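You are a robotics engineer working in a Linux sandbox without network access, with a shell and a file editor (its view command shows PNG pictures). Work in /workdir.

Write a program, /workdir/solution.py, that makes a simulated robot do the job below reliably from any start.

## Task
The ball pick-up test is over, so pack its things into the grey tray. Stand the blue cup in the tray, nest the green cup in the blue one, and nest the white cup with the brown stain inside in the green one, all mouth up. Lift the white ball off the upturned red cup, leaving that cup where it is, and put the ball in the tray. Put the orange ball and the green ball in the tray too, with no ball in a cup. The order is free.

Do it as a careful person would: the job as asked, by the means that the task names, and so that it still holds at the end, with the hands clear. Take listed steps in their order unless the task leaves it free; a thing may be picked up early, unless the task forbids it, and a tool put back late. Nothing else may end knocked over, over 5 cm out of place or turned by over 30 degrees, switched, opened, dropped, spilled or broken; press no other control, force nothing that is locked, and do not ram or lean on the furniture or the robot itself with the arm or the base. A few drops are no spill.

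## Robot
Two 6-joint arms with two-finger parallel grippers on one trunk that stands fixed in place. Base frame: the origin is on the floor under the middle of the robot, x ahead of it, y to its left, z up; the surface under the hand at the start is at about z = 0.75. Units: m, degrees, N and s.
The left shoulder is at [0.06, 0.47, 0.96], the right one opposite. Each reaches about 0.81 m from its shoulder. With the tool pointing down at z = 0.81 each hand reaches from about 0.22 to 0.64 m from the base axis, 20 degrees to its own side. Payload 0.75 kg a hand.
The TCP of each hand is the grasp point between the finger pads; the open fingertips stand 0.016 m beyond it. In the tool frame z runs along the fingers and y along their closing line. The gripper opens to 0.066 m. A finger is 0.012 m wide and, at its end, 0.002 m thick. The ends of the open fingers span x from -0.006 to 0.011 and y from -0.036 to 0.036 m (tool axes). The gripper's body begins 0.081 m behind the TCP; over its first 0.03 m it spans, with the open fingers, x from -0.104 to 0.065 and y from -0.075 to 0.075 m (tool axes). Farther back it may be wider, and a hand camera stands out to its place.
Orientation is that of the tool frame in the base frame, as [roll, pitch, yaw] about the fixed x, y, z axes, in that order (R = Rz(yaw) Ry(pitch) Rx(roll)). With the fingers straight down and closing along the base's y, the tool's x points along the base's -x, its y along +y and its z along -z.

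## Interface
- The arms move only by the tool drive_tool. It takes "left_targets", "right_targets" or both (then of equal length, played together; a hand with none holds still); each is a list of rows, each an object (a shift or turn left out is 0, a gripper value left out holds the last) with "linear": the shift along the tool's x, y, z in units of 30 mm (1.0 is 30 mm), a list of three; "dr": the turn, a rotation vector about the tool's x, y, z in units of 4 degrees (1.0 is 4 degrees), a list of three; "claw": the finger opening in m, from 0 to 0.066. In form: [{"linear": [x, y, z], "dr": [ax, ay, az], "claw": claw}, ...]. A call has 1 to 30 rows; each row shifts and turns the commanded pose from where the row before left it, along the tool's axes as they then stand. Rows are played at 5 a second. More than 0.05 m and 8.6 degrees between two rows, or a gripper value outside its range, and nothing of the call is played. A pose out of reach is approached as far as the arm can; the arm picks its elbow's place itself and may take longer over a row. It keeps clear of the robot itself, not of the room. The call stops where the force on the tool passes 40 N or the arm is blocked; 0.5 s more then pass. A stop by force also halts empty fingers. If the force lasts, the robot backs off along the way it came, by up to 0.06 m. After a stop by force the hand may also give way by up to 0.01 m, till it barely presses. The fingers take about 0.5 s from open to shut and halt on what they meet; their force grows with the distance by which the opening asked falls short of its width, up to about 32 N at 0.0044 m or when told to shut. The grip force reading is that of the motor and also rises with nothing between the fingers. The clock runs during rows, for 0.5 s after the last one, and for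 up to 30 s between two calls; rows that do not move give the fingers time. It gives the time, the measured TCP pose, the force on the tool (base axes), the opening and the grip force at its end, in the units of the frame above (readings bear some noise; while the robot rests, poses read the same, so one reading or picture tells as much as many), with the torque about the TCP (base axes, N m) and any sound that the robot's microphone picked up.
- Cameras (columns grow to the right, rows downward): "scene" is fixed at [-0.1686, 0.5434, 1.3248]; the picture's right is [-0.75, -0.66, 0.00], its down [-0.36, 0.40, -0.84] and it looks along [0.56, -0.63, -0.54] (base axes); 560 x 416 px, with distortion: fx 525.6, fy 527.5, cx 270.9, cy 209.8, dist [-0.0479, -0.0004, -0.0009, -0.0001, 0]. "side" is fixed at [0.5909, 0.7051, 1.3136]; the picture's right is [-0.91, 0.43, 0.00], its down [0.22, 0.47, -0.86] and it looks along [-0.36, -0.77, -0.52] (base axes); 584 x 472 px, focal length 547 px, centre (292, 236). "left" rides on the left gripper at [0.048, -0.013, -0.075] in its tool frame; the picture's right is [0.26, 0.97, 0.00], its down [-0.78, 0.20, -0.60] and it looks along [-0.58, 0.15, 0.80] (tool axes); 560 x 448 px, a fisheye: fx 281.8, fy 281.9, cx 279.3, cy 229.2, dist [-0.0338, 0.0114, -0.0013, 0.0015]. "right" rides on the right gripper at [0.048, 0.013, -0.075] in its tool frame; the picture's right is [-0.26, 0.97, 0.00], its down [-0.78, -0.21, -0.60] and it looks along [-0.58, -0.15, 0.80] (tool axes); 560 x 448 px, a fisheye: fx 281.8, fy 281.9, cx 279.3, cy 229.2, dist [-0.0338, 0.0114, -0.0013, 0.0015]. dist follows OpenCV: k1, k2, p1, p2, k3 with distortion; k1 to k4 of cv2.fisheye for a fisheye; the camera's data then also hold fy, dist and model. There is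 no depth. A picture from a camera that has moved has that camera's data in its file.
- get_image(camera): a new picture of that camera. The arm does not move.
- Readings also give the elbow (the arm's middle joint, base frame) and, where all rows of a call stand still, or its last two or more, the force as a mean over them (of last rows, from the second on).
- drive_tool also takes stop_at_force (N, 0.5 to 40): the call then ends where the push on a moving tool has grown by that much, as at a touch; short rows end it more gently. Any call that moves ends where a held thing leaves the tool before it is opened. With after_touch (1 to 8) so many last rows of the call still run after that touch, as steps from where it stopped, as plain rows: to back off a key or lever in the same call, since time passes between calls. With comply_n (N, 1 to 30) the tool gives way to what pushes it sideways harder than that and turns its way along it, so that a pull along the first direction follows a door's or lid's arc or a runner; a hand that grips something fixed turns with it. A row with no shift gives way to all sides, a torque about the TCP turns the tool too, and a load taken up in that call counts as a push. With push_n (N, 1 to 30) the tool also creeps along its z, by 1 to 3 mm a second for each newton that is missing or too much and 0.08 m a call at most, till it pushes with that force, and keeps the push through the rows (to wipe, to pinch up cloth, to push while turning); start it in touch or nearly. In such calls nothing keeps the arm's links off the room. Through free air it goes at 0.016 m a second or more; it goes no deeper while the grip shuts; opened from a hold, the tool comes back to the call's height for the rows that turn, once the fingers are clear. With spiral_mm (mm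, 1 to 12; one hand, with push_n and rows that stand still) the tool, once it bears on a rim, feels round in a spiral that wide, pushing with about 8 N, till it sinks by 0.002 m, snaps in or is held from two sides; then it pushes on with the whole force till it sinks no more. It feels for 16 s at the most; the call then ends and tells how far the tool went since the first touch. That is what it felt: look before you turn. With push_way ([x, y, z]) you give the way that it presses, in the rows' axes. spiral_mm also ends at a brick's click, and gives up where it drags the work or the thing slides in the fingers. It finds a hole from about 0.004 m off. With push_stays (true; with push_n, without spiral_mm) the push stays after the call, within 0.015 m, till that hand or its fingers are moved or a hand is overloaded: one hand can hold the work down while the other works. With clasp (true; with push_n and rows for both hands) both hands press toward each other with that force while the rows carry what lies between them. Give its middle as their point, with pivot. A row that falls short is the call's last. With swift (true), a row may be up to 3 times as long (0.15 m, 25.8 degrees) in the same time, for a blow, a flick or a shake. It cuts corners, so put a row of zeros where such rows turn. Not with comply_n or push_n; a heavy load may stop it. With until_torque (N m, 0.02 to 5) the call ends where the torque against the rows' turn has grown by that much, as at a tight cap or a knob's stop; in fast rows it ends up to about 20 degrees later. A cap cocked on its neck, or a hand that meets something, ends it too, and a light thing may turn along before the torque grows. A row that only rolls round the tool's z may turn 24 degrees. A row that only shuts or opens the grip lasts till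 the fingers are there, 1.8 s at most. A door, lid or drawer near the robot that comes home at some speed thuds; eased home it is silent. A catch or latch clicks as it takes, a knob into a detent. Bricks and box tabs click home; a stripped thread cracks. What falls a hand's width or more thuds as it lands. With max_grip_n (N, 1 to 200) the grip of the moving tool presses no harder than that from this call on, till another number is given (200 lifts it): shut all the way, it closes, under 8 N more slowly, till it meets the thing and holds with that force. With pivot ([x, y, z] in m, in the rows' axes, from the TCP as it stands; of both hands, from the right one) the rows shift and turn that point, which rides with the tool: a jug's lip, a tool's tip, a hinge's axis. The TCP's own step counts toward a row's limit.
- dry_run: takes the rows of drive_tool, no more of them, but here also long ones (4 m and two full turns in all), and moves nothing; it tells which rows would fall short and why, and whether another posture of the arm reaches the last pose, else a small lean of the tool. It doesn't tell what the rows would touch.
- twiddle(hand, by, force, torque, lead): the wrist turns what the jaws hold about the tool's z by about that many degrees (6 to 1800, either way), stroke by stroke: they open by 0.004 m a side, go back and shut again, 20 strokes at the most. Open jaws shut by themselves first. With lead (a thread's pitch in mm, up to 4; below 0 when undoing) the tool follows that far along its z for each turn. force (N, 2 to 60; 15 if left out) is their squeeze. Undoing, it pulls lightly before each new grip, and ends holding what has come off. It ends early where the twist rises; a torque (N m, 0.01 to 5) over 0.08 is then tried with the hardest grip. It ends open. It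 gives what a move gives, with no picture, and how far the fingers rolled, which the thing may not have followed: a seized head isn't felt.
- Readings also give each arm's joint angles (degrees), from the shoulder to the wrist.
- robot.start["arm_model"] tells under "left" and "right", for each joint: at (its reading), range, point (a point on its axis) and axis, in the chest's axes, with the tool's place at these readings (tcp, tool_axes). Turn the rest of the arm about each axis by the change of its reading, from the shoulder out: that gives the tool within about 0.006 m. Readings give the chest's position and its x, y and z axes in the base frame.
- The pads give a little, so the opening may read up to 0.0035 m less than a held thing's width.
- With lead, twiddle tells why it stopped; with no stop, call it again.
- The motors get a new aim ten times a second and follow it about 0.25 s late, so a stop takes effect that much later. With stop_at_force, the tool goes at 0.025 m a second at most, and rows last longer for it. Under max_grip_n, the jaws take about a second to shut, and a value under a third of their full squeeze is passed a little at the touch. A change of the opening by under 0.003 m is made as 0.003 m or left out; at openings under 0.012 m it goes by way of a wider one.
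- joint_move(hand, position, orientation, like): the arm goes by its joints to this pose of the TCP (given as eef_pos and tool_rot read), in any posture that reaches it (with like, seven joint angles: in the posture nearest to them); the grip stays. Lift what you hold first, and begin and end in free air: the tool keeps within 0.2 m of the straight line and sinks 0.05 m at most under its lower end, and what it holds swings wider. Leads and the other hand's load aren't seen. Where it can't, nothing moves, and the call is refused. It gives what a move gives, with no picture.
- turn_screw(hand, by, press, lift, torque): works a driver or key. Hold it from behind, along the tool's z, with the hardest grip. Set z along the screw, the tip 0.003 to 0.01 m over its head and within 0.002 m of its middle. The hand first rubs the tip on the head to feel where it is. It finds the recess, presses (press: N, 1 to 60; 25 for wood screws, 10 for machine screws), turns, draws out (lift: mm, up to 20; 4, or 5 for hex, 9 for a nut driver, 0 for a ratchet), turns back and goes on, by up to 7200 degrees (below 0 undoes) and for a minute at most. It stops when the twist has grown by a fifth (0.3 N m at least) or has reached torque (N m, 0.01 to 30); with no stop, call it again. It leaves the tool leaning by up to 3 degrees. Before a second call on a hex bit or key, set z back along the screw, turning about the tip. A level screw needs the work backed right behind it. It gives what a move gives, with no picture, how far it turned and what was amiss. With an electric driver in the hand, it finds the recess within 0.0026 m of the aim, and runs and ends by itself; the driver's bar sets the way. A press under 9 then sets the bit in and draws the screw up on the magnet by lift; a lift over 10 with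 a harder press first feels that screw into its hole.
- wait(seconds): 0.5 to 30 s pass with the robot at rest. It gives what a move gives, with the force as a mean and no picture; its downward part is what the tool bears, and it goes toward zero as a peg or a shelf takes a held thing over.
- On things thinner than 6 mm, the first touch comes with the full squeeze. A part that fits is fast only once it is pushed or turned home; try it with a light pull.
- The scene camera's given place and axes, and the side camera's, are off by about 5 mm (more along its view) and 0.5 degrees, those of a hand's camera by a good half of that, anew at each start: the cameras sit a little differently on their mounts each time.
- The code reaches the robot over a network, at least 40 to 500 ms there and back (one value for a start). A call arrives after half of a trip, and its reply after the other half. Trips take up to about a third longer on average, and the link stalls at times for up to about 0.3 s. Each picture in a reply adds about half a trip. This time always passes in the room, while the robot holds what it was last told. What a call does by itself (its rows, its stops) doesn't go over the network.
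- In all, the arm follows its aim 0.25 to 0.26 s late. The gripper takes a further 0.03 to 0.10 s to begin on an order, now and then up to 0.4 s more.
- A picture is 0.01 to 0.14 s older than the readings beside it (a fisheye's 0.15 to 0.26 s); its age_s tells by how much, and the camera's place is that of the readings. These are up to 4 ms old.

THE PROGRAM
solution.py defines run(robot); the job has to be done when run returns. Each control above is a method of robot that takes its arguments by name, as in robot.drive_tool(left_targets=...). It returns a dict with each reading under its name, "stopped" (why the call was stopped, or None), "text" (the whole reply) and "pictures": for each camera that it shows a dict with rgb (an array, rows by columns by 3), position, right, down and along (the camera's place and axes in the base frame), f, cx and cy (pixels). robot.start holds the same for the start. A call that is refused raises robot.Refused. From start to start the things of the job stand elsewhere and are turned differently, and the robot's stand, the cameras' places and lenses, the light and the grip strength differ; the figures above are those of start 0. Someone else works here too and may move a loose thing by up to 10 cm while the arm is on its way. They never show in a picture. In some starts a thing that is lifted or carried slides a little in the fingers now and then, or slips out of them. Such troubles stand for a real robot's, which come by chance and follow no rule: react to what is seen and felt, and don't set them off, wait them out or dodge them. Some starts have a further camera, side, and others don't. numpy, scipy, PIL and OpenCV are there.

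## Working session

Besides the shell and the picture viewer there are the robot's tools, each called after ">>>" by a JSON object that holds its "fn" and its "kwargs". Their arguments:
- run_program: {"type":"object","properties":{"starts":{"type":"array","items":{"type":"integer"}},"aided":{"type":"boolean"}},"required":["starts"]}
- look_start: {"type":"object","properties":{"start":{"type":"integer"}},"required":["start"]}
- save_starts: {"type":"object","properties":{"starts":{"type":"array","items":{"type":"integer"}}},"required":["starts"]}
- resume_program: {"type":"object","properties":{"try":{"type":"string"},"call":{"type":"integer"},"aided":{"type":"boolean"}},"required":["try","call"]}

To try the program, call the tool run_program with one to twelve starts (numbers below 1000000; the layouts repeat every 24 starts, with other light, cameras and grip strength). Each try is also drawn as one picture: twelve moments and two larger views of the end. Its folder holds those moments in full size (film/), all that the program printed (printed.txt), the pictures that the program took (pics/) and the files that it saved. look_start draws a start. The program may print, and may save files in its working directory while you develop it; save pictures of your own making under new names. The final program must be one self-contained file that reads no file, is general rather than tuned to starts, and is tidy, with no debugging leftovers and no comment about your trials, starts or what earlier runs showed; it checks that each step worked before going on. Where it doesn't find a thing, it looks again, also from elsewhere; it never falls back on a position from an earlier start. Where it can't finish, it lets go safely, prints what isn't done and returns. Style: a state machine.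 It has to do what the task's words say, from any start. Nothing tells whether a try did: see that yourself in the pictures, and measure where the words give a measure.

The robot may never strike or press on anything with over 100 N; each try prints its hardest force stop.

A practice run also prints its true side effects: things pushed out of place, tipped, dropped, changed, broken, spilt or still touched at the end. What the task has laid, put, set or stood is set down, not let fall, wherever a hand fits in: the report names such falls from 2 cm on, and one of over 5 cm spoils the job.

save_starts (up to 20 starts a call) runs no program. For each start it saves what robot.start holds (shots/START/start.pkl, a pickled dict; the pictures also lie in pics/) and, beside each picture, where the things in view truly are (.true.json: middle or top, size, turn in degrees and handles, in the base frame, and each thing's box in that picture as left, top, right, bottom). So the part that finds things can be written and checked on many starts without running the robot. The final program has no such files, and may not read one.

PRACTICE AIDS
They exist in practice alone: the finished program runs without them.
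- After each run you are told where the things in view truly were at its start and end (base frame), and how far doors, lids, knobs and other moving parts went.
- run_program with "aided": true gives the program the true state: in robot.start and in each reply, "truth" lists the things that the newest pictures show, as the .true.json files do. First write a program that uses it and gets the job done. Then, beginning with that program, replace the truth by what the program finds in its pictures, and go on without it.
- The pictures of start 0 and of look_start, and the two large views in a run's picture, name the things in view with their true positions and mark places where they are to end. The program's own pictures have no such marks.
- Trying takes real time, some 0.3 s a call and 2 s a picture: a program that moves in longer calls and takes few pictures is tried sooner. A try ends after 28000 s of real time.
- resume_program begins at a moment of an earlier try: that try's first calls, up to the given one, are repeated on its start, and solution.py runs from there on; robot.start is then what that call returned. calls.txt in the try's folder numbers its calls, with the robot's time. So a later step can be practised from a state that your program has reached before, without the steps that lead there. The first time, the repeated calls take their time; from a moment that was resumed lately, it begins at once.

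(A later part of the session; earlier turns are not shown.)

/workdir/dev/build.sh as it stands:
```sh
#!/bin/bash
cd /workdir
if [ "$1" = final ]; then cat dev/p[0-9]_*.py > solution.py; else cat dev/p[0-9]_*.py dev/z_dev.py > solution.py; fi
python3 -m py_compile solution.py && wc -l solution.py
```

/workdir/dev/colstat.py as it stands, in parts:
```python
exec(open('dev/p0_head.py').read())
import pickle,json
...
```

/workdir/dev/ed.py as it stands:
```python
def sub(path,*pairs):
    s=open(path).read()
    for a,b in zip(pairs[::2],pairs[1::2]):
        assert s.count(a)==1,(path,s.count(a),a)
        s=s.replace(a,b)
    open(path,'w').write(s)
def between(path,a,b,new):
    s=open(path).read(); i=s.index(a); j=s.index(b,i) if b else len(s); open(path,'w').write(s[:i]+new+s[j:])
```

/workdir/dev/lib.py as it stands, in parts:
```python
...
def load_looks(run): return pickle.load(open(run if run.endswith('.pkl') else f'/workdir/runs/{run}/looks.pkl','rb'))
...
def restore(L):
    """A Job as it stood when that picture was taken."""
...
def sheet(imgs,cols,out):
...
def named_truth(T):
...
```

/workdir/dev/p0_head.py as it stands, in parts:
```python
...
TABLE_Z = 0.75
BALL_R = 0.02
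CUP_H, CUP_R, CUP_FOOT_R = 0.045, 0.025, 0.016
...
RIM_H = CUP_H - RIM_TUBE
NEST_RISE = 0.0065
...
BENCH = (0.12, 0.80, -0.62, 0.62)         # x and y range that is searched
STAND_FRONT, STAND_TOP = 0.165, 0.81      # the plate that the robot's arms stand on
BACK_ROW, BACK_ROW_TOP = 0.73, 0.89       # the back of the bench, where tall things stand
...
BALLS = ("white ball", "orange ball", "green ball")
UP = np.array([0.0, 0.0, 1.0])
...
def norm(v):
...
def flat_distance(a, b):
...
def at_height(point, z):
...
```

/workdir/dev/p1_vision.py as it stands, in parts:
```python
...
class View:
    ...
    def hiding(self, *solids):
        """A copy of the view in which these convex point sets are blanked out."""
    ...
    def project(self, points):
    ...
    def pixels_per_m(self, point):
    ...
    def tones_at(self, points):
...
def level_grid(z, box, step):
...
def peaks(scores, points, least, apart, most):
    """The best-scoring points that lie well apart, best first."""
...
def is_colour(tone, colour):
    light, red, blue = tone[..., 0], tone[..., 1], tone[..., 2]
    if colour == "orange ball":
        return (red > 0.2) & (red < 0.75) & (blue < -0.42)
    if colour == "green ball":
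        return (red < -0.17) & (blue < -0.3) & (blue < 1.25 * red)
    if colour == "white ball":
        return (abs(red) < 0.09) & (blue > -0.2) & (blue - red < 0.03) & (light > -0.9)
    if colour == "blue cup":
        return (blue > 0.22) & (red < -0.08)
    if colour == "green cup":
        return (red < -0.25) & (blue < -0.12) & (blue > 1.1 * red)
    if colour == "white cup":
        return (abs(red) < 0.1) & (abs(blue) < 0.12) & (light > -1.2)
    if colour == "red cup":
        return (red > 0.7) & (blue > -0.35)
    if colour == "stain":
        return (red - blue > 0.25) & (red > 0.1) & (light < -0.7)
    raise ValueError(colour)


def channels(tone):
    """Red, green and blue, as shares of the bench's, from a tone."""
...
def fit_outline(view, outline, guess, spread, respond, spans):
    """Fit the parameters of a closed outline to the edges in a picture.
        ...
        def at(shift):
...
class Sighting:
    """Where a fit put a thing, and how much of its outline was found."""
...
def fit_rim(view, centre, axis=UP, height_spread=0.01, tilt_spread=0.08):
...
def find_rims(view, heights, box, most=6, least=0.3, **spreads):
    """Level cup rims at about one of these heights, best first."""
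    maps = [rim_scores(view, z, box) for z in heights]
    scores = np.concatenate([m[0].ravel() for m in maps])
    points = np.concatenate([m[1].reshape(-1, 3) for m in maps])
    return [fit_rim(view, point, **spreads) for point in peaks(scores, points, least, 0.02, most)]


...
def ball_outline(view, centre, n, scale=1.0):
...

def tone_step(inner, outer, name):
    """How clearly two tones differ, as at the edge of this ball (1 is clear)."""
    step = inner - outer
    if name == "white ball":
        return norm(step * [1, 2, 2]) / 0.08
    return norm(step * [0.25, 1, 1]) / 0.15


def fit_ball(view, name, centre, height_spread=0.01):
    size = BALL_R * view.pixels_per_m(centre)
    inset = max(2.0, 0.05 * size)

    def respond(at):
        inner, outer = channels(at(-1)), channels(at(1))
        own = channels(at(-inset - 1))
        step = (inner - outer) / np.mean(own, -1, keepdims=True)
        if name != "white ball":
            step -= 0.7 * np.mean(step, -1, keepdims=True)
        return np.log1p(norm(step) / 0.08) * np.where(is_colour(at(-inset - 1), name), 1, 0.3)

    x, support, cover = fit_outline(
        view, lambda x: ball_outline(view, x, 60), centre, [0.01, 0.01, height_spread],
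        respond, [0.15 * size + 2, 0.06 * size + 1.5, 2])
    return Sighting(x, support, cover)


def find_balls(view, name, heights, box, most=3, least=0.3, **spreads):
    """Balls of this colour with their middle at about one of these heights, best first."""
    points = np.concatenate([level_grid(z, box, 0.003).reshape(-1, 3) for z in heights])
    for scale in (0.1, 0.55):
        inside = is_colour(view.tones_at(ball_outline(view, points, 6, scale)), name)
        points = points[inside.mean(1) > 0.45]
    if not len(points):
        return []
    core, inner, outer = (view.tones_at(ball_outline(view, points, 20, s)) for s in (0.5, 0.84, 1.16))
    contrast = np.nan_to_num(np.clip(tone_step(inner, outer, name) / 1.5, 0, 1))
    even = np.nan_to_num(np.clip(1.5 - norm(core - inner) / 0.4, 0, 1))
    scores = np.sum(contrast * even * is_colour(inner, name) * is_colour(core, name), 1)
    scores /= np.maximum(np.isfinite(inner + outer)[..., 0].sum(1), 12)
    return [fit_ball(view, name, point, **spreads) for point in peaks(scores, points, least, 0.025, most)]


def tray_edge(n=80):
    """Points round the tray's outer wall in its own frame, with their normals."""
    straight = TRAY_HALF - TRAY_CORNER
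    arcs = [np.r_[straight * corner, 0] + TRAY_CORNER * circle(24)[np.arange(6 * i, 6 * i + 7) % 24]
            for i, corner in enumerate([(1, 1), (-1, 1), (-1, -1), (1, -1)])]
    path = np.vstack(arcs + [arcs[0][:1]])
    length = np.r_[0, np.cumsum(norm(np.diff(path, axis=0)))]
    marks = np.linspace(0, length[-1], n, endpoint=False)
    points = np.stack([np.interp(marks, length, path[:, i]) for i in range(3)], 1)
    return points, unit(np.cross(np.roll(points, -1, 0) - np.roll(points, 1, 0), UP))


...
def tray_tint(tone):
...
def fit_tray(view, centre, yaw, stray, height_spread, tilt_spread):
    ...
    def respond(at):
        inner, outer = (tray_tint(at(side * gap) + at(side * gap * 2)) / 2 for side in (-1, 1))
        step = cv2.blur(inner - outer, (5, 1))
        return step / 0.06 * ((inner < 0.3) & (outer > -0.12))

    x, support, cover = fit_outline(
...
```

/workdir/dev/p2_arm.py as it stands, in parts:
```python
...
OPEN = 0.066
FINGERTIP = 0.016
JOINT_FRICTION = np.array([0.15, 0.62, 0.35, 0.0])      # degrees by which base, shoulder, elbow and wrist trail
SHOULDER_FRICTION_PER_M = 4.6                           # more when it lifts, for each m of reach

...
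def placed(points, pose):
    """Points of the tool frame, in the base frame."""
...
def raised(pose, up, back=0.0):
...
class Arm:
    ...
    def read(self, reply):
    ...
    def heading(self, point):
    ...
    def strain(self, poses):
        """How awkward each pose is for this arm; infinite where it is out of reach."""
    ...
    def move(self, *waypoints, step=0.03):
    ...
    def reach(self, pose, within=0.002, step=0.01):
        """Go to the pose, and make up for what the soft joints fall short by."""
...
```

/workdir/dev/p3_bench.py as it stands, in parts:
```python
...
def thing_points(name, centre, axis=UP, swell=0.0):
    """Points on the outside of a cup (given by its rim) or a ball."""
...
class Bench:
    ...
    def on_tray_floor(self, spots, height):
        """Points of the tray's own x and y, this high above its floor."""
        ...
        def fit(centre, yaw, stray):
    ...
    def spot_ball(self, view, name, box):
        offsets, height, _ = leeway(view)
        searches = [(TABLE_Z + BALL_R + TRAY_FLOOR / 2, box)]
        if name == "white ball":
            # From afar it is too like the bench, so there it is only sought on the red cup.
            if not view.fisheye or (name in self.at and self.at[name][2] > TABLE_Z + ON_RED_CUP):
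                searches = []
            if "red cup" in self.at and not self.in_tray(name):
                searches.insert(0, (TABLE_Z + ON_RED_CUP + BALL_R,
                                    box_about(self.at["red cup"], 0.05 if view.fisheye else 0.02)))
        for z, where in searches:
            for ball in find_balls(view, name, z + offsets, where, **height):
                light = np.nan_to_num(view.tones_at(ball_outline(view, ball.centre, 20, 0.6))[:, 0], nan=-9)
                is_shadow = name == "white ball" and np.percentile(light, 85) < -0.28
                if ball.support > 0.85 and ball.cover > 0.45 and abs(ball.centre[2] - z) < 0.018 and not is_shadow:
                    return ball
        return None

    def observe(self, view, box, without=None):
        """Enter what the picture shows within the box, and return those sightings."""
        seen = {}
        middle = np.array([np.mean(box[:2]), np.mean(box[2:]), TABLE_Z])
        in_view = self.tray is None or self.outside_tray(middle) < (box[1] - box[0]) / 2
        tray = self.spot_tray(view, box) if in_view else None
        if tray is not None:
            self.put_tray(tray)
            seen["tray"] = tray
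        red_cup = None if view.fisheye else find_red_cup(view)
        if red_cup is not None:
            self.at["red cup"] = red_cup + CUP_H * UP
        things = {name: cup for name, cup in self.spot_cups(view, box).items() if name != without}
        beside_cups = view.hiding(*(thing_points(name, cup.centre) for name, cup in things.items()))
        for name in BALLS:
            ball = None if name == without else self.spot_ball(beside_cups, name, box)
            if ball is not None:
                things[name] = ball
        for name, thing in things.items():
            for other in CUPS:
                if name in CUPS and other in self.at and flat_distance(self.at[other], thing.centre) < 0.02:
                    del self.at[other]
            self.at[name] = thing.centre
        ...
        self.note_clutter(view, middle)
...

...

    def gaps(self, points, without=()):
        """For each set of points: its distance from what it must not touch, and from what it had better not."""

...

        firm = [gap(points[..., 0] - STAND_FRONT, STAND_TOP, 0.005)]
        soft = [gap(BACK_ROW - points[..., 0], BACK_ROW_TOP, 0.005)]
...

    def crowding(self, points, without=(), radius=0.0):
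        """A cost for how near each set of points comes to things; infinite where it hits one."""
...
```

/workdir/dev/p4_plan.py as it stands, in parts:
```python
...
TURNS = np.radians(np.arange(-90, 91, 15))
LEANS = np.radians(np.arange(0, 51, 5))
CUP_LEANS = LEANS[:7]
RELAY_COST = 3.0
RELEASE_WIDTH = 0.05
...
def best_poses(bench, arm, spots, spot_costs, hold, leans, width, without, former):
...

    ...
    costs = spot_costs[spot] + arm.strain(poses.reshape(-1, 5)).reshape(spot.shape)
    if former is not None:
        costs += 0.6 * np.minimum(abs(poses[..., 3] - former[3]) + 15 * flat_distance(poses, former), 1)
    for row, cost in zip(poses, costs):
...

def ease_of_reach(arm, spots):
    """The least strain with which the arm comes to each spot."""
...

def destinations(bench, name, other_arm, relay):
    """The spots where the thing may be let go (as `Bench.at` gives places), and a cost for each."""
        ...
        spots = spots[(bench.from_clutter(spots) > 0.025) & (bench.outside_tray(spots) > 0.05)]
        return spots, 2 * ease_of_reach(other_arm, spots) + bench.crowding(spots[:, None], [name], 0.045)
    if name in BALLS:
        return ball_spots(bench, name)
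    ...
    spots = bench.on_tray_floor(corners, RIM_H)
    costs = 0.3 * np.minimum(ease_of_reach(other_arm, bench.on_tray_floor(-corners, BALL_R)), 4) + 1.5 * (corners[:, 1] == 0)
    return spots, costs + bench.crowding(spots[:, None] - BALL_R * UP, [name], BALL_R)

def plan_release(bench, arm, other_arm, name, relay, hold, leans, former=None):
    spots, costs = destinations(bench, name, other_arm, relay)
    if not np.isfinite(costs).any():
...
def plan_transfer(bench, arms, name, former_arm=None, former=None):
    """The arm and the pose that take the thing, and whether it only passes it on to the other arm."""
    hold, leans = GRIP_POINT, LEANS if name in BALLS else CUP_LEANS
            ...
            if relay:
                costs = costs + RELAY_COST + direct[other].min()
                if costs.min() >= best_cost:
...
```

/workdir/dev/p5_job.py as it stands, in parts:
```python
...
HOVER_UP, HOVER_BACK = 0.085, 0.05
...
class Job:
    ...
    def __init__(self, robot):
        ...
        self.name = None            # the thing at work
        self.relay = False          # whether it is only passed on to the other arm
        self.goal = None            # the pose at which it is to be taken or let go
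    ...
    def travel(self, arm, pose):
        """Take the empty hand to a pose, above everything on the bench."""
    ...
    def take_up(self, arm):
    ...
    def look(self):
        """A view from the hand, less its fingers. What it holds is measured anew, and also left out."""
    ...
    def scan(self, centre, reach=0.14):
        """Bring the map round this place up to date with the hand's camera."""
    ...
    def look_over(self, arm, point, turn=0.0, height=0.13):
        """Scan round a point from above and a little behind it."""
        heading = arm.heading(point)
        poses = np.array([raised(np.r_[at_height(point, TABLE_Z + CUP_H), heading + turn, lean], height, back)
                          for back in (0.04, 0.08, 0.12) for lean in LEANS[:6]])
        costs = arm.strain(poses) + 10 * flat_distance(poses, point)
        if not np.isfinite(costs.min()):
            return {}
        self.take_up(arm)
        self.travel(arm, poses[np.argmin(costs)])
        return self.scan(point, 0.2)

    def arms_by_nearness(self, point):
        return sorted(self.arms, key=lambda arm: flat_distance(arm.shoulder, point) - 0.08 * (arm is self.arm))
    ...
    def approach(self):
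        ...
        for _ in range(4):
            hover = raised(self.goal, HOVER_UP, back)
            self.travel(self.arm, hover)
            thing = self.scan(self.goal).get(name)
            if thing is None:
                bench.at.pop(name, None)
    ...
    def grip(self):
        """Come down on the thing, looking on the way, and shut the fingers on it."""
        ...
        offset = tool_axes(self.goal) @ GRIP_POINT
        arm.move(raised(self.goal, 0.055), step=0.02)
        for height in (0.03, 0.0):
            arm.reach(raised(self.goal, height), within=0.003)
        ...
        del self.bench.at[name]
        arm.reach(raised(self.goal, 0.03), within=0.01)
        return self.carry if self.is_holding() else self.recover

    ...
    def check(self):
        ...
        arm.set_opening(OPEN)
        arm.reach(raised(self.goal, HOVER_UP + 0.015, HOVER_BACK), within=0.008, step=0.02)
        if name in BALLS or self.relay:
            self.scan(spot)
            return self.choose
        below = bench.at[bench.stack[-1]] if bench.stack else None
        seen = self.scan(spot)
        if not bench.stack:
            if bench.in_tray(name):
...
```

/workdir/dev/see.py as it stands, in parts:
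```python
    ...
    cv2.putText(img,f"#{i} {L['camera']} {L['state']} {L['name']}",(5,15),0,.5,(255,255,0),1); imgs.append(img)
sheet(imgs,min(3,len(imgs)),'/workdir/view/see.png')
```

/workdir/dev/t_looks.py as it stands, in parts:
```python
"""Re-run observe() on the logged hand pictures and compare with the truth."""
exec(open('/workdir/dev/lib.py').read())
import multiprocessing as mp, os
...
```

```bash
cd /workdir && cat > dev/crops.py <<'E'
"""crops.py run:index:thing ... -> enlarged crops about the thing, rgb and tint."""
exec(open('/workdir/dev/lib.py').read())
imgs=[]; cache={}
for a in sys.argv[1:]:
    run,i,n=a.split(':'); n=n.replace('_',' '); cache.setdefault(run,load_looks(run)); L=cache[run][int(i)]; j,pic=restore(L); v=j.look()
    c=np.array(named_truth(L['truth'])[n]['centre']); p=v.project(c); r=int(v.pixels_per_m(c)*(.12 if n=='tray' else .055))
    def crop(im): return cv2.resize(cv2.getRectSubPix(im,(2*r,2*r),(float(p[0]),float(p[1]))),(280,280),interpolation=cv2.INTER_CUBIC)
    t=np.clip(np.nan_to_num(tray_tint(v.tone))*500+128,0,255).astype(np.uint8)
    im=np.vstack([crop(pic['rgb']),crop(np.dstack([t]*3))]); cv2.putText(im,a[3:],(3,12),0,.4,(255,255,0),1); imgs.append(im)
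sheet(imgs,min(6,len(imgs)),'/workdir/view/see.png')
E
python3 dev/crops.py 007_start0:32:white_ball 007_start0:38:white_ball 007_start1:39:white_ball 007_start1:46:white_ball 007_start2:42:white_ball 007_start2:43:white_ball 007_start2:5:tray 007_start2:24:tray 007_start2:33:tray 007_start2:43:tray 007_start0:36:white_cup 007_start0:38:white_cup
```

```text
(no output)
```

View /workdir/view/see.png

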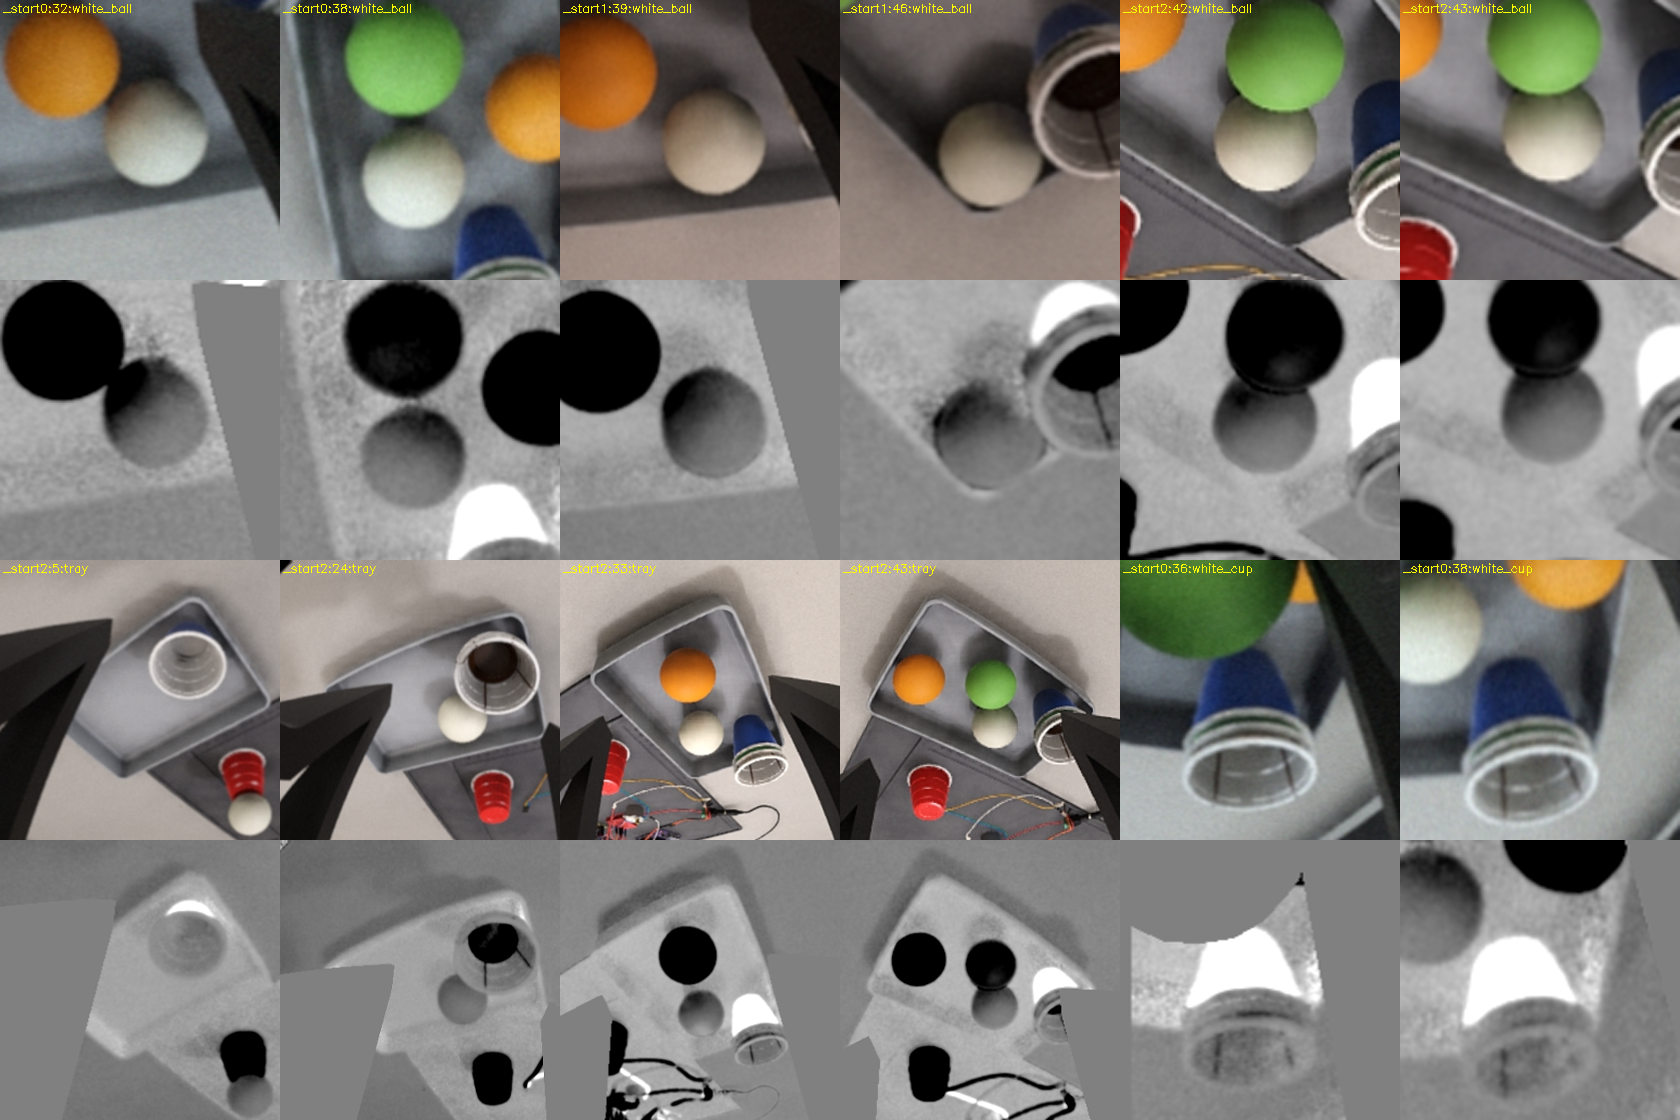

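```bash
cd /workdir && cat > dev/t.py <<'E'
exec(open('/workdir/dev/lib.py').read())
rows=[]
for f in glob.glob('runs/007*/drives.pkl'):
    st,D=pickle.load(open(f,'rb'))
    for kw,r in D:
        h='left' if 'left_targets' in kw else 'right'
        q=r[h+'_joint angles']; rows.append((np.cos(np.radians(q[3]/2)),q[3],norm(np.array(r[h+'_ft_force'])),r[h+'_eef_pos'][2],q[5]))
R=np.array(rows)
for a,b in ((0,.6),(.6,.7),(.7,.8),(.8,.85),(.85,.88),(.88,.9),(.9,.92),(.92,.94),(.94,1)):
    m=(R[:,0]>=a)&(R[:,0]<b)
    if m.any(): print(a,b,m.sum(),np.percentile(R[m,2],[50,90,100]))
print(R[np.argsort(-R[:,2])[:12]])
E
python3 dev/t.py
```

```text
0 0.6 95 [ 8.86 14.69 17.24]
0.6 0.7 86 [13.64 16.92 18.8 ]
0.7 0.8 82 [10.16 21.06 22.97]
0.8 0.85 82 [ 9.6  24.28 27.36]
0.85 0.88 25 [10.61 28.31 30.57]
0.88 0.9 43 [ 9.83 30.34 32.99]
0.9 0.92 29 [ 9.08 29.82 32.89]
0.92 0.94 2 [31.52 31.69 31.74]
[[ 0.88 56.3  32.99  0.86 60.5 ]
 [ 0.92 46.4  32.89  0.83 79.7 ]
 [ 0.93 44.4  31.74  0.85 60.3 ]
 [ 0.92 45.6  31.3   0.84 58.7 ]
 [ 0.9  51.7  31.17  0.83 58.8 ]
 [ 0.9  51.7  31.15  0.83 58.8 ]
 [ 0.9  50.4  31.02  0.84 70.1 ]
 [ 0.86 61.2  30.57  0.87 77.3 ]
 [ 0.91 49.   30.57  0.88 42.1 ]
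 [ 0.89 53.2  30.56  0.87 62.5 ]
 [ 0.89 54.8  30.52  0.88 44.9 ]
 [ 0.9  50.7  29.64  0.84 56.  ]]
```

```bash
cd /workdir && python3 - <<'E'
exec(open('dev/ed.py').read())
sub('dev/p0_head.py','STAND_FRONT, STAND_TOP = 0.165, 0.81      # the plate that the robot\'s arms stand on',
 'STAND_FRONT, STAND_TOP = 0.175, 0.835     # the plate that the robot\'s arms stand on\nPOSE_ERROR = 0.01                         # by how much a hand may lie off its reading')
# vision
sub('dev/p1_vision.py',
'''    if colour == "white ball":
        return (abs(red) < 0.09) & (blue > -0.2) & (blue - red < 0.03) & (light > -0.9)
''','''    if colour == "white ball":           # with the glow that a coloured neighbour throws on it
        return (abs(red) < 0.09 - np.minimum(blue, 0) / 2) & (blue > -0.4) & (blue - red < 0.03) & (light > -1.3)
''',
'''    return [fit_rim(view, point, **spreads) for point in peaks(scores, points, least, 0.02, most)]
''','''    rims = []
    for point in peaks(scores, points, least, 0.02, most):
        rim = fit_rim(view, point, **spreads)
        if 0.4 < rim.support < 0.9 and len(heights) > 1:       # it may be a lower one of nested rims
            rim = max([rim] + [fit_rim(view, rim.centre + n * NEST_RISE * UP, **spreads) for n in (1, 2)],
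                      key=lambda fit: fit.support)
        rims.append(rim)
    return rims
''')
between('dev/p1_vision.py','def tone_step(','def tray_edge(','''def tone_step(inner, outer, name):
    """How clearly two tones differ, as at the edge of this ball (1 is clear)."""
    step = inner - outer
    if name == "white ball":
        return norm(step * [1, 2, 2]) / 0.12
    return norm(step * [0.25, 1, 1]) / 0.15


def fit_ball(view, name, centre, height_spread=0.01):
    size = BALL_R * view.pixels_per_m(centre)
    inset = max(2.0, 0.05 * size)

    def respond(at):
        inner, outer, own = at(-1), at(1), at(-inset - 1)
        step = (channels(inner) - channels(outer)) / np.mean(channels(own), -1, keepdims=True)
        if name == "white ball":
            step = norm(step) + 2 * np.maximum(tray_tint(outer - inner), 0)
        else:
            step = norm(step - 0.7 * np.mean(step, -1, keepdims=True))
        return np.log1p(step / 0.08) * np.where(is_colour(own, name), 1, 0.3)

    x, support, cover = fit_outline(
        view, lambda x: ball_outline(view, x, 60), centre, [0.01, 0.01, height_spread],
        respond, [0.15 * size + 2, 0.1 * size + 1.5, 0.05 * size + 1.5, 2])
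    return Sighting(x, support, cover)


def find_balls(view, name, heights, box, most=3, least=0.3, **spreads):
    """Balls of this colour with their middle at about one of these heights, best first."""
    points = np.concatenate([level_grid(z, box, 0.003).reshape(-1, 3) for z in heights])
    for scale in (0.1, 0.55):
        inside = is_colour(view.tones_at(ball_outline(view, points, 6, scale)), name)
        points = points[inside.mean(1) > 0.45]
    if not len(points):
        return []
    core, inner, outer = (view.tones_at(ball_outline(view, points, 20, s)) for s in (0.64, 0.88, 1.12))
    sharpness = tone_step(inner, outer, name) - 0.7 * tone_step(inner, core, name)
    scores = np.nansum(np.tanh(np.maximum(sharpness, 0)) * is_colour(inner, name) * is_colour(core, name), 1)
    scores /= np.maximum(np.isfinite(inner + outer)[..., 0].sum(1), 12)
    fits = [fit_ball(view, name, point, **spreads) for point in peaks(scores, points, least, 0.015, most)]
    return sorted(fits, key=lambda fit: -fit.support - fit.cover / 2)


''')
sub('dev/p1_vision.py','''        step = cv2.blur(inner - outer, (5, 1))
        return step / 0.06 * ((inner < 0.3) & (outer > -0.12))
''','''        by_tint = cv2.blur(inner - outer, (5, 1)) / 0.06
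        # Against a ground of the tray's own tint, only brightness shows its edge.
        by_light = (at(-gap / 2) - at(gap / 2))[..., 0] / 0.16
        by_light = np.tanh(np.where(facing[:, None], abs(by_light), by_light)) * (np.minimum(inner, outer) > 0.04)
        return np.maximum(by_tint, by_light) * ((inner < 0.3) & (outer > -0.12))
''')
sub('dev/p3_bench.py','''        for name in BALLS:
            ball = None if name == without else self.spot_ball(beside_cups, name, box)
            if ball is not None:
                things[name] = ball
''','''        for name in BALLS[::-1] + BALLS:        # one ball may hide part of another
            if name != without and name not in things:
                others = [thing_points(other, thing.centre) for other, thing in things.items()]
                ball = self.spot_ball(view.hiding(*others), name, box)
                if ball is not None:
                    things[name] = ball
''','''        beside_cups = view.hiding(*(thing_points(name, cup.centre) for name, cup in things.items()))
''','')
E
export OMP_NUM_THREADS=1; time python3 dev/t_looks.py '007*' | grep -v "check \(green\|white\) cup MISS vis1"
```

```text
007_start1 0 approach white ball FALSE vis1.00 [-22. -24.   3.] s1.00/1.00
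007_start2 0 approach white ball FALSE vis1.00 [  1.  44. -17.] s1.00/1.00
007_start2 13 approach white ball FALSE vis1.00 [15. 34. -2.] s1.00/0.57
007_start2 38 carry tray MISS vis0.41 
007_start3 12 approach white cup MISS vis1.00 
007_start3 15 approach white cup MISS vis1.00 
007_start3 18 approach white cup MISS vis1.00 
007_start3 21 approach white cup MISS vis1.00 
tray        ok 71 miss 1 false 0  |xy| p50 8 p95 22  |z| p50 2 p95 5  support p5 0.84
blue cup    ok 10 miss 0 false 0  |xy| p50 6 p95 10  |z| p50 1 p95 5  support p5 1.00
green cup   ok 16 miss 4 false 0  |xy| p50 7 p95 15  |z| p50 2 p95 4  support p5 1.00
white cup   ok 34 miss 7 false 0  |xy| p50 7 p95 13  |z| p50 3 p95 8  support p5 0.99
white ball  ok 46 miss 0 false 3  |xy| p50 7 p95 23  |z| p50 2 p95 7  support p5 0.97
orange ball ok 33 miss 0 false 0  |xy| p50 7 p95 21  |z| p50 2 p95 8  support p5 0.98
green ball  ok 25 miss 0 false 0  |xy| p50 7 p95 25  |z| p50 2 p95 6  support p5 1.00
cpu 0.85
real	1m14.040s
user	1m46.809s
sys	0m10.443s
```

```bash
cd /workdir && python3 - <<'E'
exec(open('dev/ed.py').read())
sub('dev/p3_bench.py','0.05 if view.fisheye else 0.02','0.08 if view.fisheye else 0.02',
'''    def gaps(self, points, without=()):''','''    def stand_front(self, beside=()):
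        """How far forward the robot's stand may reach, as the hand sees it beside these things."""
        return min([STAND_FRONT + POSE_ERROR] + [self.at[name][0] - (BALL_R if name in BALLS else CUP_R + 0.002)
                                                 for name in beside if name in self.at])

    def hidden_by_stand(self, poses, spots, beside=()):
        """The share of a thing at each spot that the stand hides from the hand's camera."""
        front, camera = self.stand_front(beside), placed(HAND_CAMERA[None], poses)[..., 0, :]
        slope = (front - camera[..., 0]) / np.maximum(camera[..., 2] - STAND_TOP, 0.001)
        shadow = front + slope * (STAND_TOP - spots[..., 2])
        return np.clip(0.5 + (shadow - spots[..., 0]) / (2 * CUP_R), 0, 1)

    def gaps(self, points, without=()):''',
'points[..., 0] - STAND_FRONT, STAND_TOP','points[..., 0] - self.stand_front(without), STAND_TOP')
sub('dev/p2_arm.py','FINGERTIP = 0.016\n','FINGERTIP = 0.016\nHAND_CAMERA = np.array([0.048, 0.0, -0.075])            # in the tool frame\n')
sub('dev/p4_plan.py','''LEANS = np.radians(np.arange(0, 51, 5))
CUP_LEANS = LEANS[:7]
''','''LEANS = np.radians(np.arange(-25, 51, 5))
CUP_LEANS = np.radians(np.arange(-15, 31, 5))
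''','''    if former is not None:
        costs +=''','''    hidden = bench.hidden_by_stand(poses, spots[spot], without)
    costs += np.where(hidden < 0.25, 6 * hidden, np.inf)
    if former is not None:
        costs +=''',
'''def ease_of_reach(''','''def plan_view(bench, arm, spot, like, up, back):
    """A pose above and behind a spot, much like the given one, from which the camera sees it; or None."""
    poses = np.array([raised(np.r_[spot, arm.heading(spot) + turn, lean], up, back + more)
                      for turn in TURNS for lean in CUP_LEANS for more in (0, 0.04, 0.08)])
    costs = arm.strain(poses) + 2 * norm(poses[:, 3:] - like[3:]) + 20 * flat_distance(poses, spot)
    costs += 40 * bench.hidden_by_stand(poses, spot)
    return poses[np.argmin(costs)] if np.isfinite(costs.min()) else None


def ease_of_reach(''',
'''def destinations(bench, name, other_arm, relay):''','''def destinations(bench, name, arms, relay):''',
'''        return spots, 2 * ease_of_reach(other_arm, spots) + bench.crowding(spots[:, None], [name], 0.045)
''','''        tray = bench.on_tray_floor([(0, 0)], RIM_H)
        onward = np.min([ease_of_reach(arm, spots) + ease_of_reach(arm, tray) for arm in arms], 0)
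        return spots, 2 * onward + bench.crowding(spots[:, None], [name], 0.045)
''',
'ease_of_reach(other_arm, bench.on_tray_floor(-corners, BALL_R))','ease_of_reach(arms[1], bench.on_tray_floor(-corners, BALL_R))',
'''def plan_release(bench, arm, other_arm, name, relay, hold, leans, former=None):
    spots, costs = destinations(bench, name, other_arm, relay)''','''def plan_release(bench, arm, other_arm, name, relay, hold, leans, former=None):
    spots, costs = destinations(bench, name, (arm, other_arm), relay)''',
'and whether it only passes it on to the other arm.','and whether it is first set down on the way, for a new grip.',
'costs = costs + RELAY_COST + direct[other].min()','costs = costs + RELAY_COST + min(cost.min() for cost in direct.values())')
sub('dev/p5_job.py',"# whether it is only passed on to the other arm","# whether it is first set down on the way, for a new grip",
'''        heading = arm.heading(point)
        poses = np.array([raised(np.r_[at_height(point, TABLE_Z + CUP_H), heading + turn, lean], height, back)
                          for back in (0.04, 0.08, 0.12) for lean in LEANS[:6]])
        costs = arm.strain(poses) + 10 * flat_distance(poses, point)
        if not np.isfinite(costs.min()):
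            return {}
        self.take_up(arm)
        self.travel(arm, poses[np.argmin(costs)])
''','''        spot = at_height(point, TABLE_Z + CUP_H)
        pose = plan_view(self.bench, arm, spot, np.r_[spot, arm.heading(spot) + turn, 0], height, 0.04)
        if pose is None:
            return {}
        self.take_up(arm)
        self.travel(arm, pose)
''',
'''    def arms_by_nearness(''','''    def hover(self, spot, up, back):
        """Scan round a spot from above and behind it, with the hand turned much as at the goal."""
        pose = plan_view(self.bench, self.arm, spot, self.goal, up, back)
        self.travel(self.arm, raised(self.goal, up) if pose is None else pose)
        return self.scan(spot)

    def arms_by_nearness(''',
'''            hover = raised(self.goal, HOVER_UP, back)
            self.travel(self.arm, hover)
            thing = self.scan(self.goal).get(name)
''','''            thing = self.hover(bench.at[name], HOVER_UP, back).get(name)
''',
'''        arm.move(raised(self.goal, 0.055), step=0.02)
        for height''','''        arm.move(raised(self.goal, HOVER_UP), raised(self.goal, 0.055), step=0.02)
        for height''',
'''        arm.reach(raised(self.goal, 0.03), within=0.01)
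''','''        lifted = raised(self.goal, 0.03)
        lifted[0] = max(lifted[0], STAND_FRONT + 0.05)
        arm.reach(lifted, within=0.01)
''',
'''        arm.reach(raised(self.goal, HOVER_UP + 0.015, HOVER_BACK), within=0.008, step=0.02)
        if name in BALLS or self.relay:
            self.scan(spot)
            return self.choose
        below = bench.at[bench.stack[-1]] if bench.stack else None
        seen = self.scan(spot)
''','''        arm.move(raised(self.goal, HOVER_UP), step=0.02)
        seen = self.hover(spot, HOVER_UP + 0.015, HOVER_BACK)
        if name in BALLS or self.relay:
            return self.choose
''')
E
timeout 550 python3 dev/t_plan.py 3 8 23 9 12 17 18 2>&1 | cut -c1-170
```

```text
start 3 missing [] tray [ 0.37 -0.08 81.73] 2.7s
   blue cup    left        pick turn    0 lean 15 gap  43/ 14 | put turn    0 lean 15 gap   9/ 59 cost 1.1 at [ 51. -21.] z 0.859 det 0.00 0.1s
   green cup   left        pick turn    0 lean 15 gap 133/ 20 | put turn    0 lean 15 gap  23/ 73 cost 0.4 at [ 51. -21.] z 0.868 det 0.00 0.2s
   white cup   left  RELAY pick turn   59 lean -10 gap  11/  5 | put turn    0 lean -10 gap  25/ 35 cost 0.1 at [ 82. 128.] z 0.898 det 0.00 0.8s
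   white cup   right       pick turn    0 lean  5 gap  13/ 31 | put turn    0 lean  5 gap  29/ 66 cost 0.0 at [ 51. -21.] z 0.874 det 0.00 0.1s
   white ball  left        pick turn   -0 lean 30 gap  11/ 27 | put turn   45 lean 15 gap   9/ 49 cost 1.1 at [24. 27.] z 0.846 det 0.12 0.9s
   orange ball right       pick turn    0 lean  0 gap  63/ 56 | put turn    0 lean -15 gap   9/ 19 cost 1.5 at [-49.   9.] z 0.834 det 0.00 1.4s
   green ball  right       pick turn  -60 lean  0 gap  13/  9 | put turn   45 lean -5 gap   7/  7 cost 3.7 at [-8. -9.] z 0.835 det 0.00 1.4s
start 8 missing [] tray [ 0.32 -0.06 11.07] 3.8s
   blue cup    left        pick turn   -0 lean 10 gap  76/113 | put turn  -45 lean 10 gap   8/ 57 cost 1.1 at [-51.  21.] z 0.859 det 0.00 0.1s
   green cup   left        pick turn    0 lean  5 gap  51/ 45 | put turn    0 lean  5 gap  20/ 56 cost 0.0 at [-51.  21.] z 0.868 det 0.00 0.1s
   white cup   left        pick turn   60 lean -15 gap  13/  7 | put turn   90 lean -15 gap  28/ 62 cost 0.8 at [-51.  21.] z 0.893 det 0.00 0.2s
   white ball  left        pick turn    0 lean 45 gap  12/ 28 | put turn  -15 lean 10 gap  11/ 60 cost 0.3 at [33. 18.] z 0.845 det 0.00 1.2s
   orange ball right       pick turn    0 lean 30 gap 143/ 12 | put turn   45 lean 20 gap   8/  9 cost 1.3 at [ -8. -18.] z 0.846 det 0.00 1.2s
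   green ball  right       pick turn   15 lean  0 gap 189/  9 | put turn   90 lean -5 gap   4/  8 cost 4.9 at [ 49. -18.] z 0.835 det 0.00 1.1s
start 23 missing [] tray [ 0.33 -0.22  8.98] 3.7s
   blue cup    right       pick turn    0 lean -5 gap  38/ 13 | put turn   15 lean -5 gap   7/ 59 cost 1.9 at [ 51. -21.] z 0.858 det 0.00 0.1s
   green cup   left  RELAY pick turn   -0 lean  0 gap  33/ 17 | put turn    0 lean  0 gap  53/ 18 cost 0.0 at [ 22. 222.] z 0.859 det 0.00 1.0s
   green cup   right       pick turn    0 lean  0 gap  56/ 43 | put turn    0 lean  0 gap  23/ 58 cost 0.0 at [ 51. -21.] z 0.868 det 0.00 0.1s
   white cup   right       pick turn  -75 lean -10 gap  15/  5 | put turn    0 lean -10 gap  29/ 66 cost 0.1 at [ 51. -21.] z 0.894 det 0.00 0.1s
   white ball  right       pick turn    0 lean 20 gap  10/ 27 | put turn   60 lean -5 gap  11/ 83 cost 0.3 at [24. 27.] z 0.845 det 0.00 1.0s
   orange ball right       pick turn    0 lean 15 gap  92/ 18 | put turn  -15 lean 10 gap   8/ 47 cost 1.6 at [-49.   9.] z 0.835 det 0.12 1.3s
   green ball  right       pick turn   45 lean  0 gap  16/ -0 | put turn  -30 lean -5 gap   7/  5 cost 3.6 at [-8. -9.] z 0.835 det 0.00 0.9s
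start 9 missing [] tray [  0.37  -0.16 128.57] 2.8s
   blue cup    right       pick turn    0 lean 25 gap  21/ 34 | put turn   45 lean 25 gap  10/ 36 cost 1.5 at [-51.  21.] z 0.860 det 0.08 0.1s
   green cup   left  RELAY pick turn   30 lean  0 gap  16/ 36 | put turn    0 lean  0 gap  15/ 28 cost 0.0 at [222. -40.] z 0.859 det 0.00 0.6s
   green cup   right       pick turn    0 lean  0 gap  14/ 43 | put turn   -0 lean  0 gap  23/ 60 cost 0.0 at [-51.  21.] z 0.868 det 0.00 0.2s
   white cup   right       pick turn    0 lean  0 gap  43/ 38 | put turn   -0 lean  0 gap  29/ 66 cost 0.0 at [-51.  21.] z 0.874 det 0.00 0.1s
   white ball  right       pick turn    0 lean 20 gap  10/ 27 | put turn   15 lean -5 gap  12/ 78 cost 0.1 at [ -8. -18.] z 0.845 det 0.00 1.1s
   orange ball right       pick turn   -0 lean  0 gap  98/ 47 | put turn  -15 lean -5 gap  12/  9 cost 0.2 at [33. 18.] z 0.845 det 0.08 1.0s
   green ball  right       pick turn   -0 lean  0 gap  29/ 31 | put turn   30 lean 10 gap   4/  8 cost 4.5 at [ 49. -18.] z 0.835 det 0.08 1.0s
start 12 missing [] tray [  0.42  -0.14 165.58] 3.1s
   blue cup    right       pick turn    0 lean 10 gap  68/ 12 | put turn    0 lean 10 gap   8/ 61 cost 1.3 at [-51.  21.] z 0.859 det 0.00 0.2s
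   green cup   left  RELAY pick turn    0 lean  0 gap 161/ 21 | put turn    0 lean  0 gap  25/ 36 cost 0.0 at [ 108. -115.] z 0.859 det 0.00 0.8s
   green cup   right       pick turn    0 lean  0 gap  34/ 38 | put turn    0 lean  0 gap  23/ 77 cost 0.0 at [-51.  21.] z 0.868 det 0.00 0.2s
   white cup   right       pick turn  -30 lean  0 gap  14/  9 | put turn    0 lean  0 gap  29/ 83 cost 0.0 at [-51.  21.] z 0.874 det 0.00 0.2s
   white ball  right       pick turn   -0 lean 20 gap  10/ 27 | put turn   30 lean  5 gap  12/ 66 cost 0.2 at [33. 18.] z 0.845 det 0.04 1.5s
   orange ball right       pick turn   -0 lean  0 gap  92/ 45 | put turn   45 lean -15 gap  14/  3 cost 1.0 at [ -8. -18.] z 0.854 det 0.12 1.6s
   green ball  right       pick turn    0 lean  0 gap  88/ 86 | put turn   75 lean 10 gap   5/  7 cost 4.5 at [ 49. -18.] z 0.835 det 0.00 1.5s
start 17 missing [] tray [ 0.46  0.1  66.07] 4.1s
   blue cup    left        pick turn    0 lean  0 gap  27/ 16 | put turn  -30 lean  0 gap   8/ 58 cost 1.3 at [51. 21.] z 0.859 det 0.00 0.2s
   green cup   left        pick turn    0 lean  0 gap 124/ 30 | put turn    0 lean  0 gap  23/ 60 cost 0.0 at [51. 21.] z 0.868 det 0.00 0.1s
   white cup   left        pick turn   15 lean  0 gap  19/ 12 | put turn    0 lean  0 gap  29/ 66 cost 0.0 at [51. 21.] z 0.874 det 0.00 0.1s
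   white ball  left        pick turn    0 lean 40 gap  11/ 28 | put turn   30 lean -5 gap  10/ 72 cost 0.5 at [-33.  18.] z 0.845 det 0.00 1.0s
   orange ball right RELAY pick turn    0 lean 25 gap 115/  9 | put turn    0 lean  0 gap  48/ 29 cost 0.0 at [-159.  106.] z 0.835 det 0.00 2.4s
   orange ball left        pick turn    0 lean  0 gap  42/ 24 | put turn  -15 lean  5 gap   8/  5 cost 2.2 at [ 16. -18.] z 0.845 det 0.00 1.4s
   green ball  right RELAY pick turn    0 lean  0 gap 176/ 17 | put turn    0 lean  0 gap  48/ 29 cost 0.0 at [-159.  106.] z 0.835 det 0.00 2.6s
   green ball  left        pick turn    0 lean  0 gap  42/ 24 | put turn    0 lean 10 gap   6/  2 cost 3.8 at [-41. -27.] z 0.835 det 0.00 1.3s
start 18 missing [] tray [ 0.48 -0.15 74.59] 4.8s
   blue cup    right       pick turn    0 lean 15 gap  45/ 44 | put turn    0 lean 15 gap   9/ 53 cost 1.6 at [-51. -21.] z 0.859 det 0.00 0.1s
   green cup   left  RELAY pick turn    0 lean  0 gap 137/133 | put turn    0 lean  0 gap  20/ 73 cost 0.0 at [104. 190.] z 0.859 det 0.00 0.7s
   green cup   right       pick turn   -0 lean  0 gap  34/ 81 | put turn    0 lean  0 gap  23/ 74 cost 0.0 at [-51. -21.] z 0.868 det 0.00 0.1s
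   white cup   right       pick turn  -45 lean  0 gap  12/ 21 | put turn    0 lean  0 gap  29/ 80 cost 0.0 at [-51. -21.] z 0.874 det 0.00 0.1s
   white ball  right       pick turn    0 lean 40 gap  11/ 28 | put turn  -60 lean  5 gap  11/ 66 cost 0.3 at [-24.  27.] z 0.845 det 0.00 0.9s
   orange ball right       pick turn    0 lean 10 gap  42/ 33 | put turn   60 lean 15 gap   9/ 23 cost 1.6 at [49.  9.] z 0.836 det 0.00 0.8s
   green ball  right       pick turn   30 lean  0 gap 143/ 10 | put turn   30 lean  5 gap   7/  8 cost 3.4 at [ 8. -9.] z 0.845 det 0.12 0.9s
```

```bash
cd /workdir && dev/build.sh
```

```text
1558 solution.py
```

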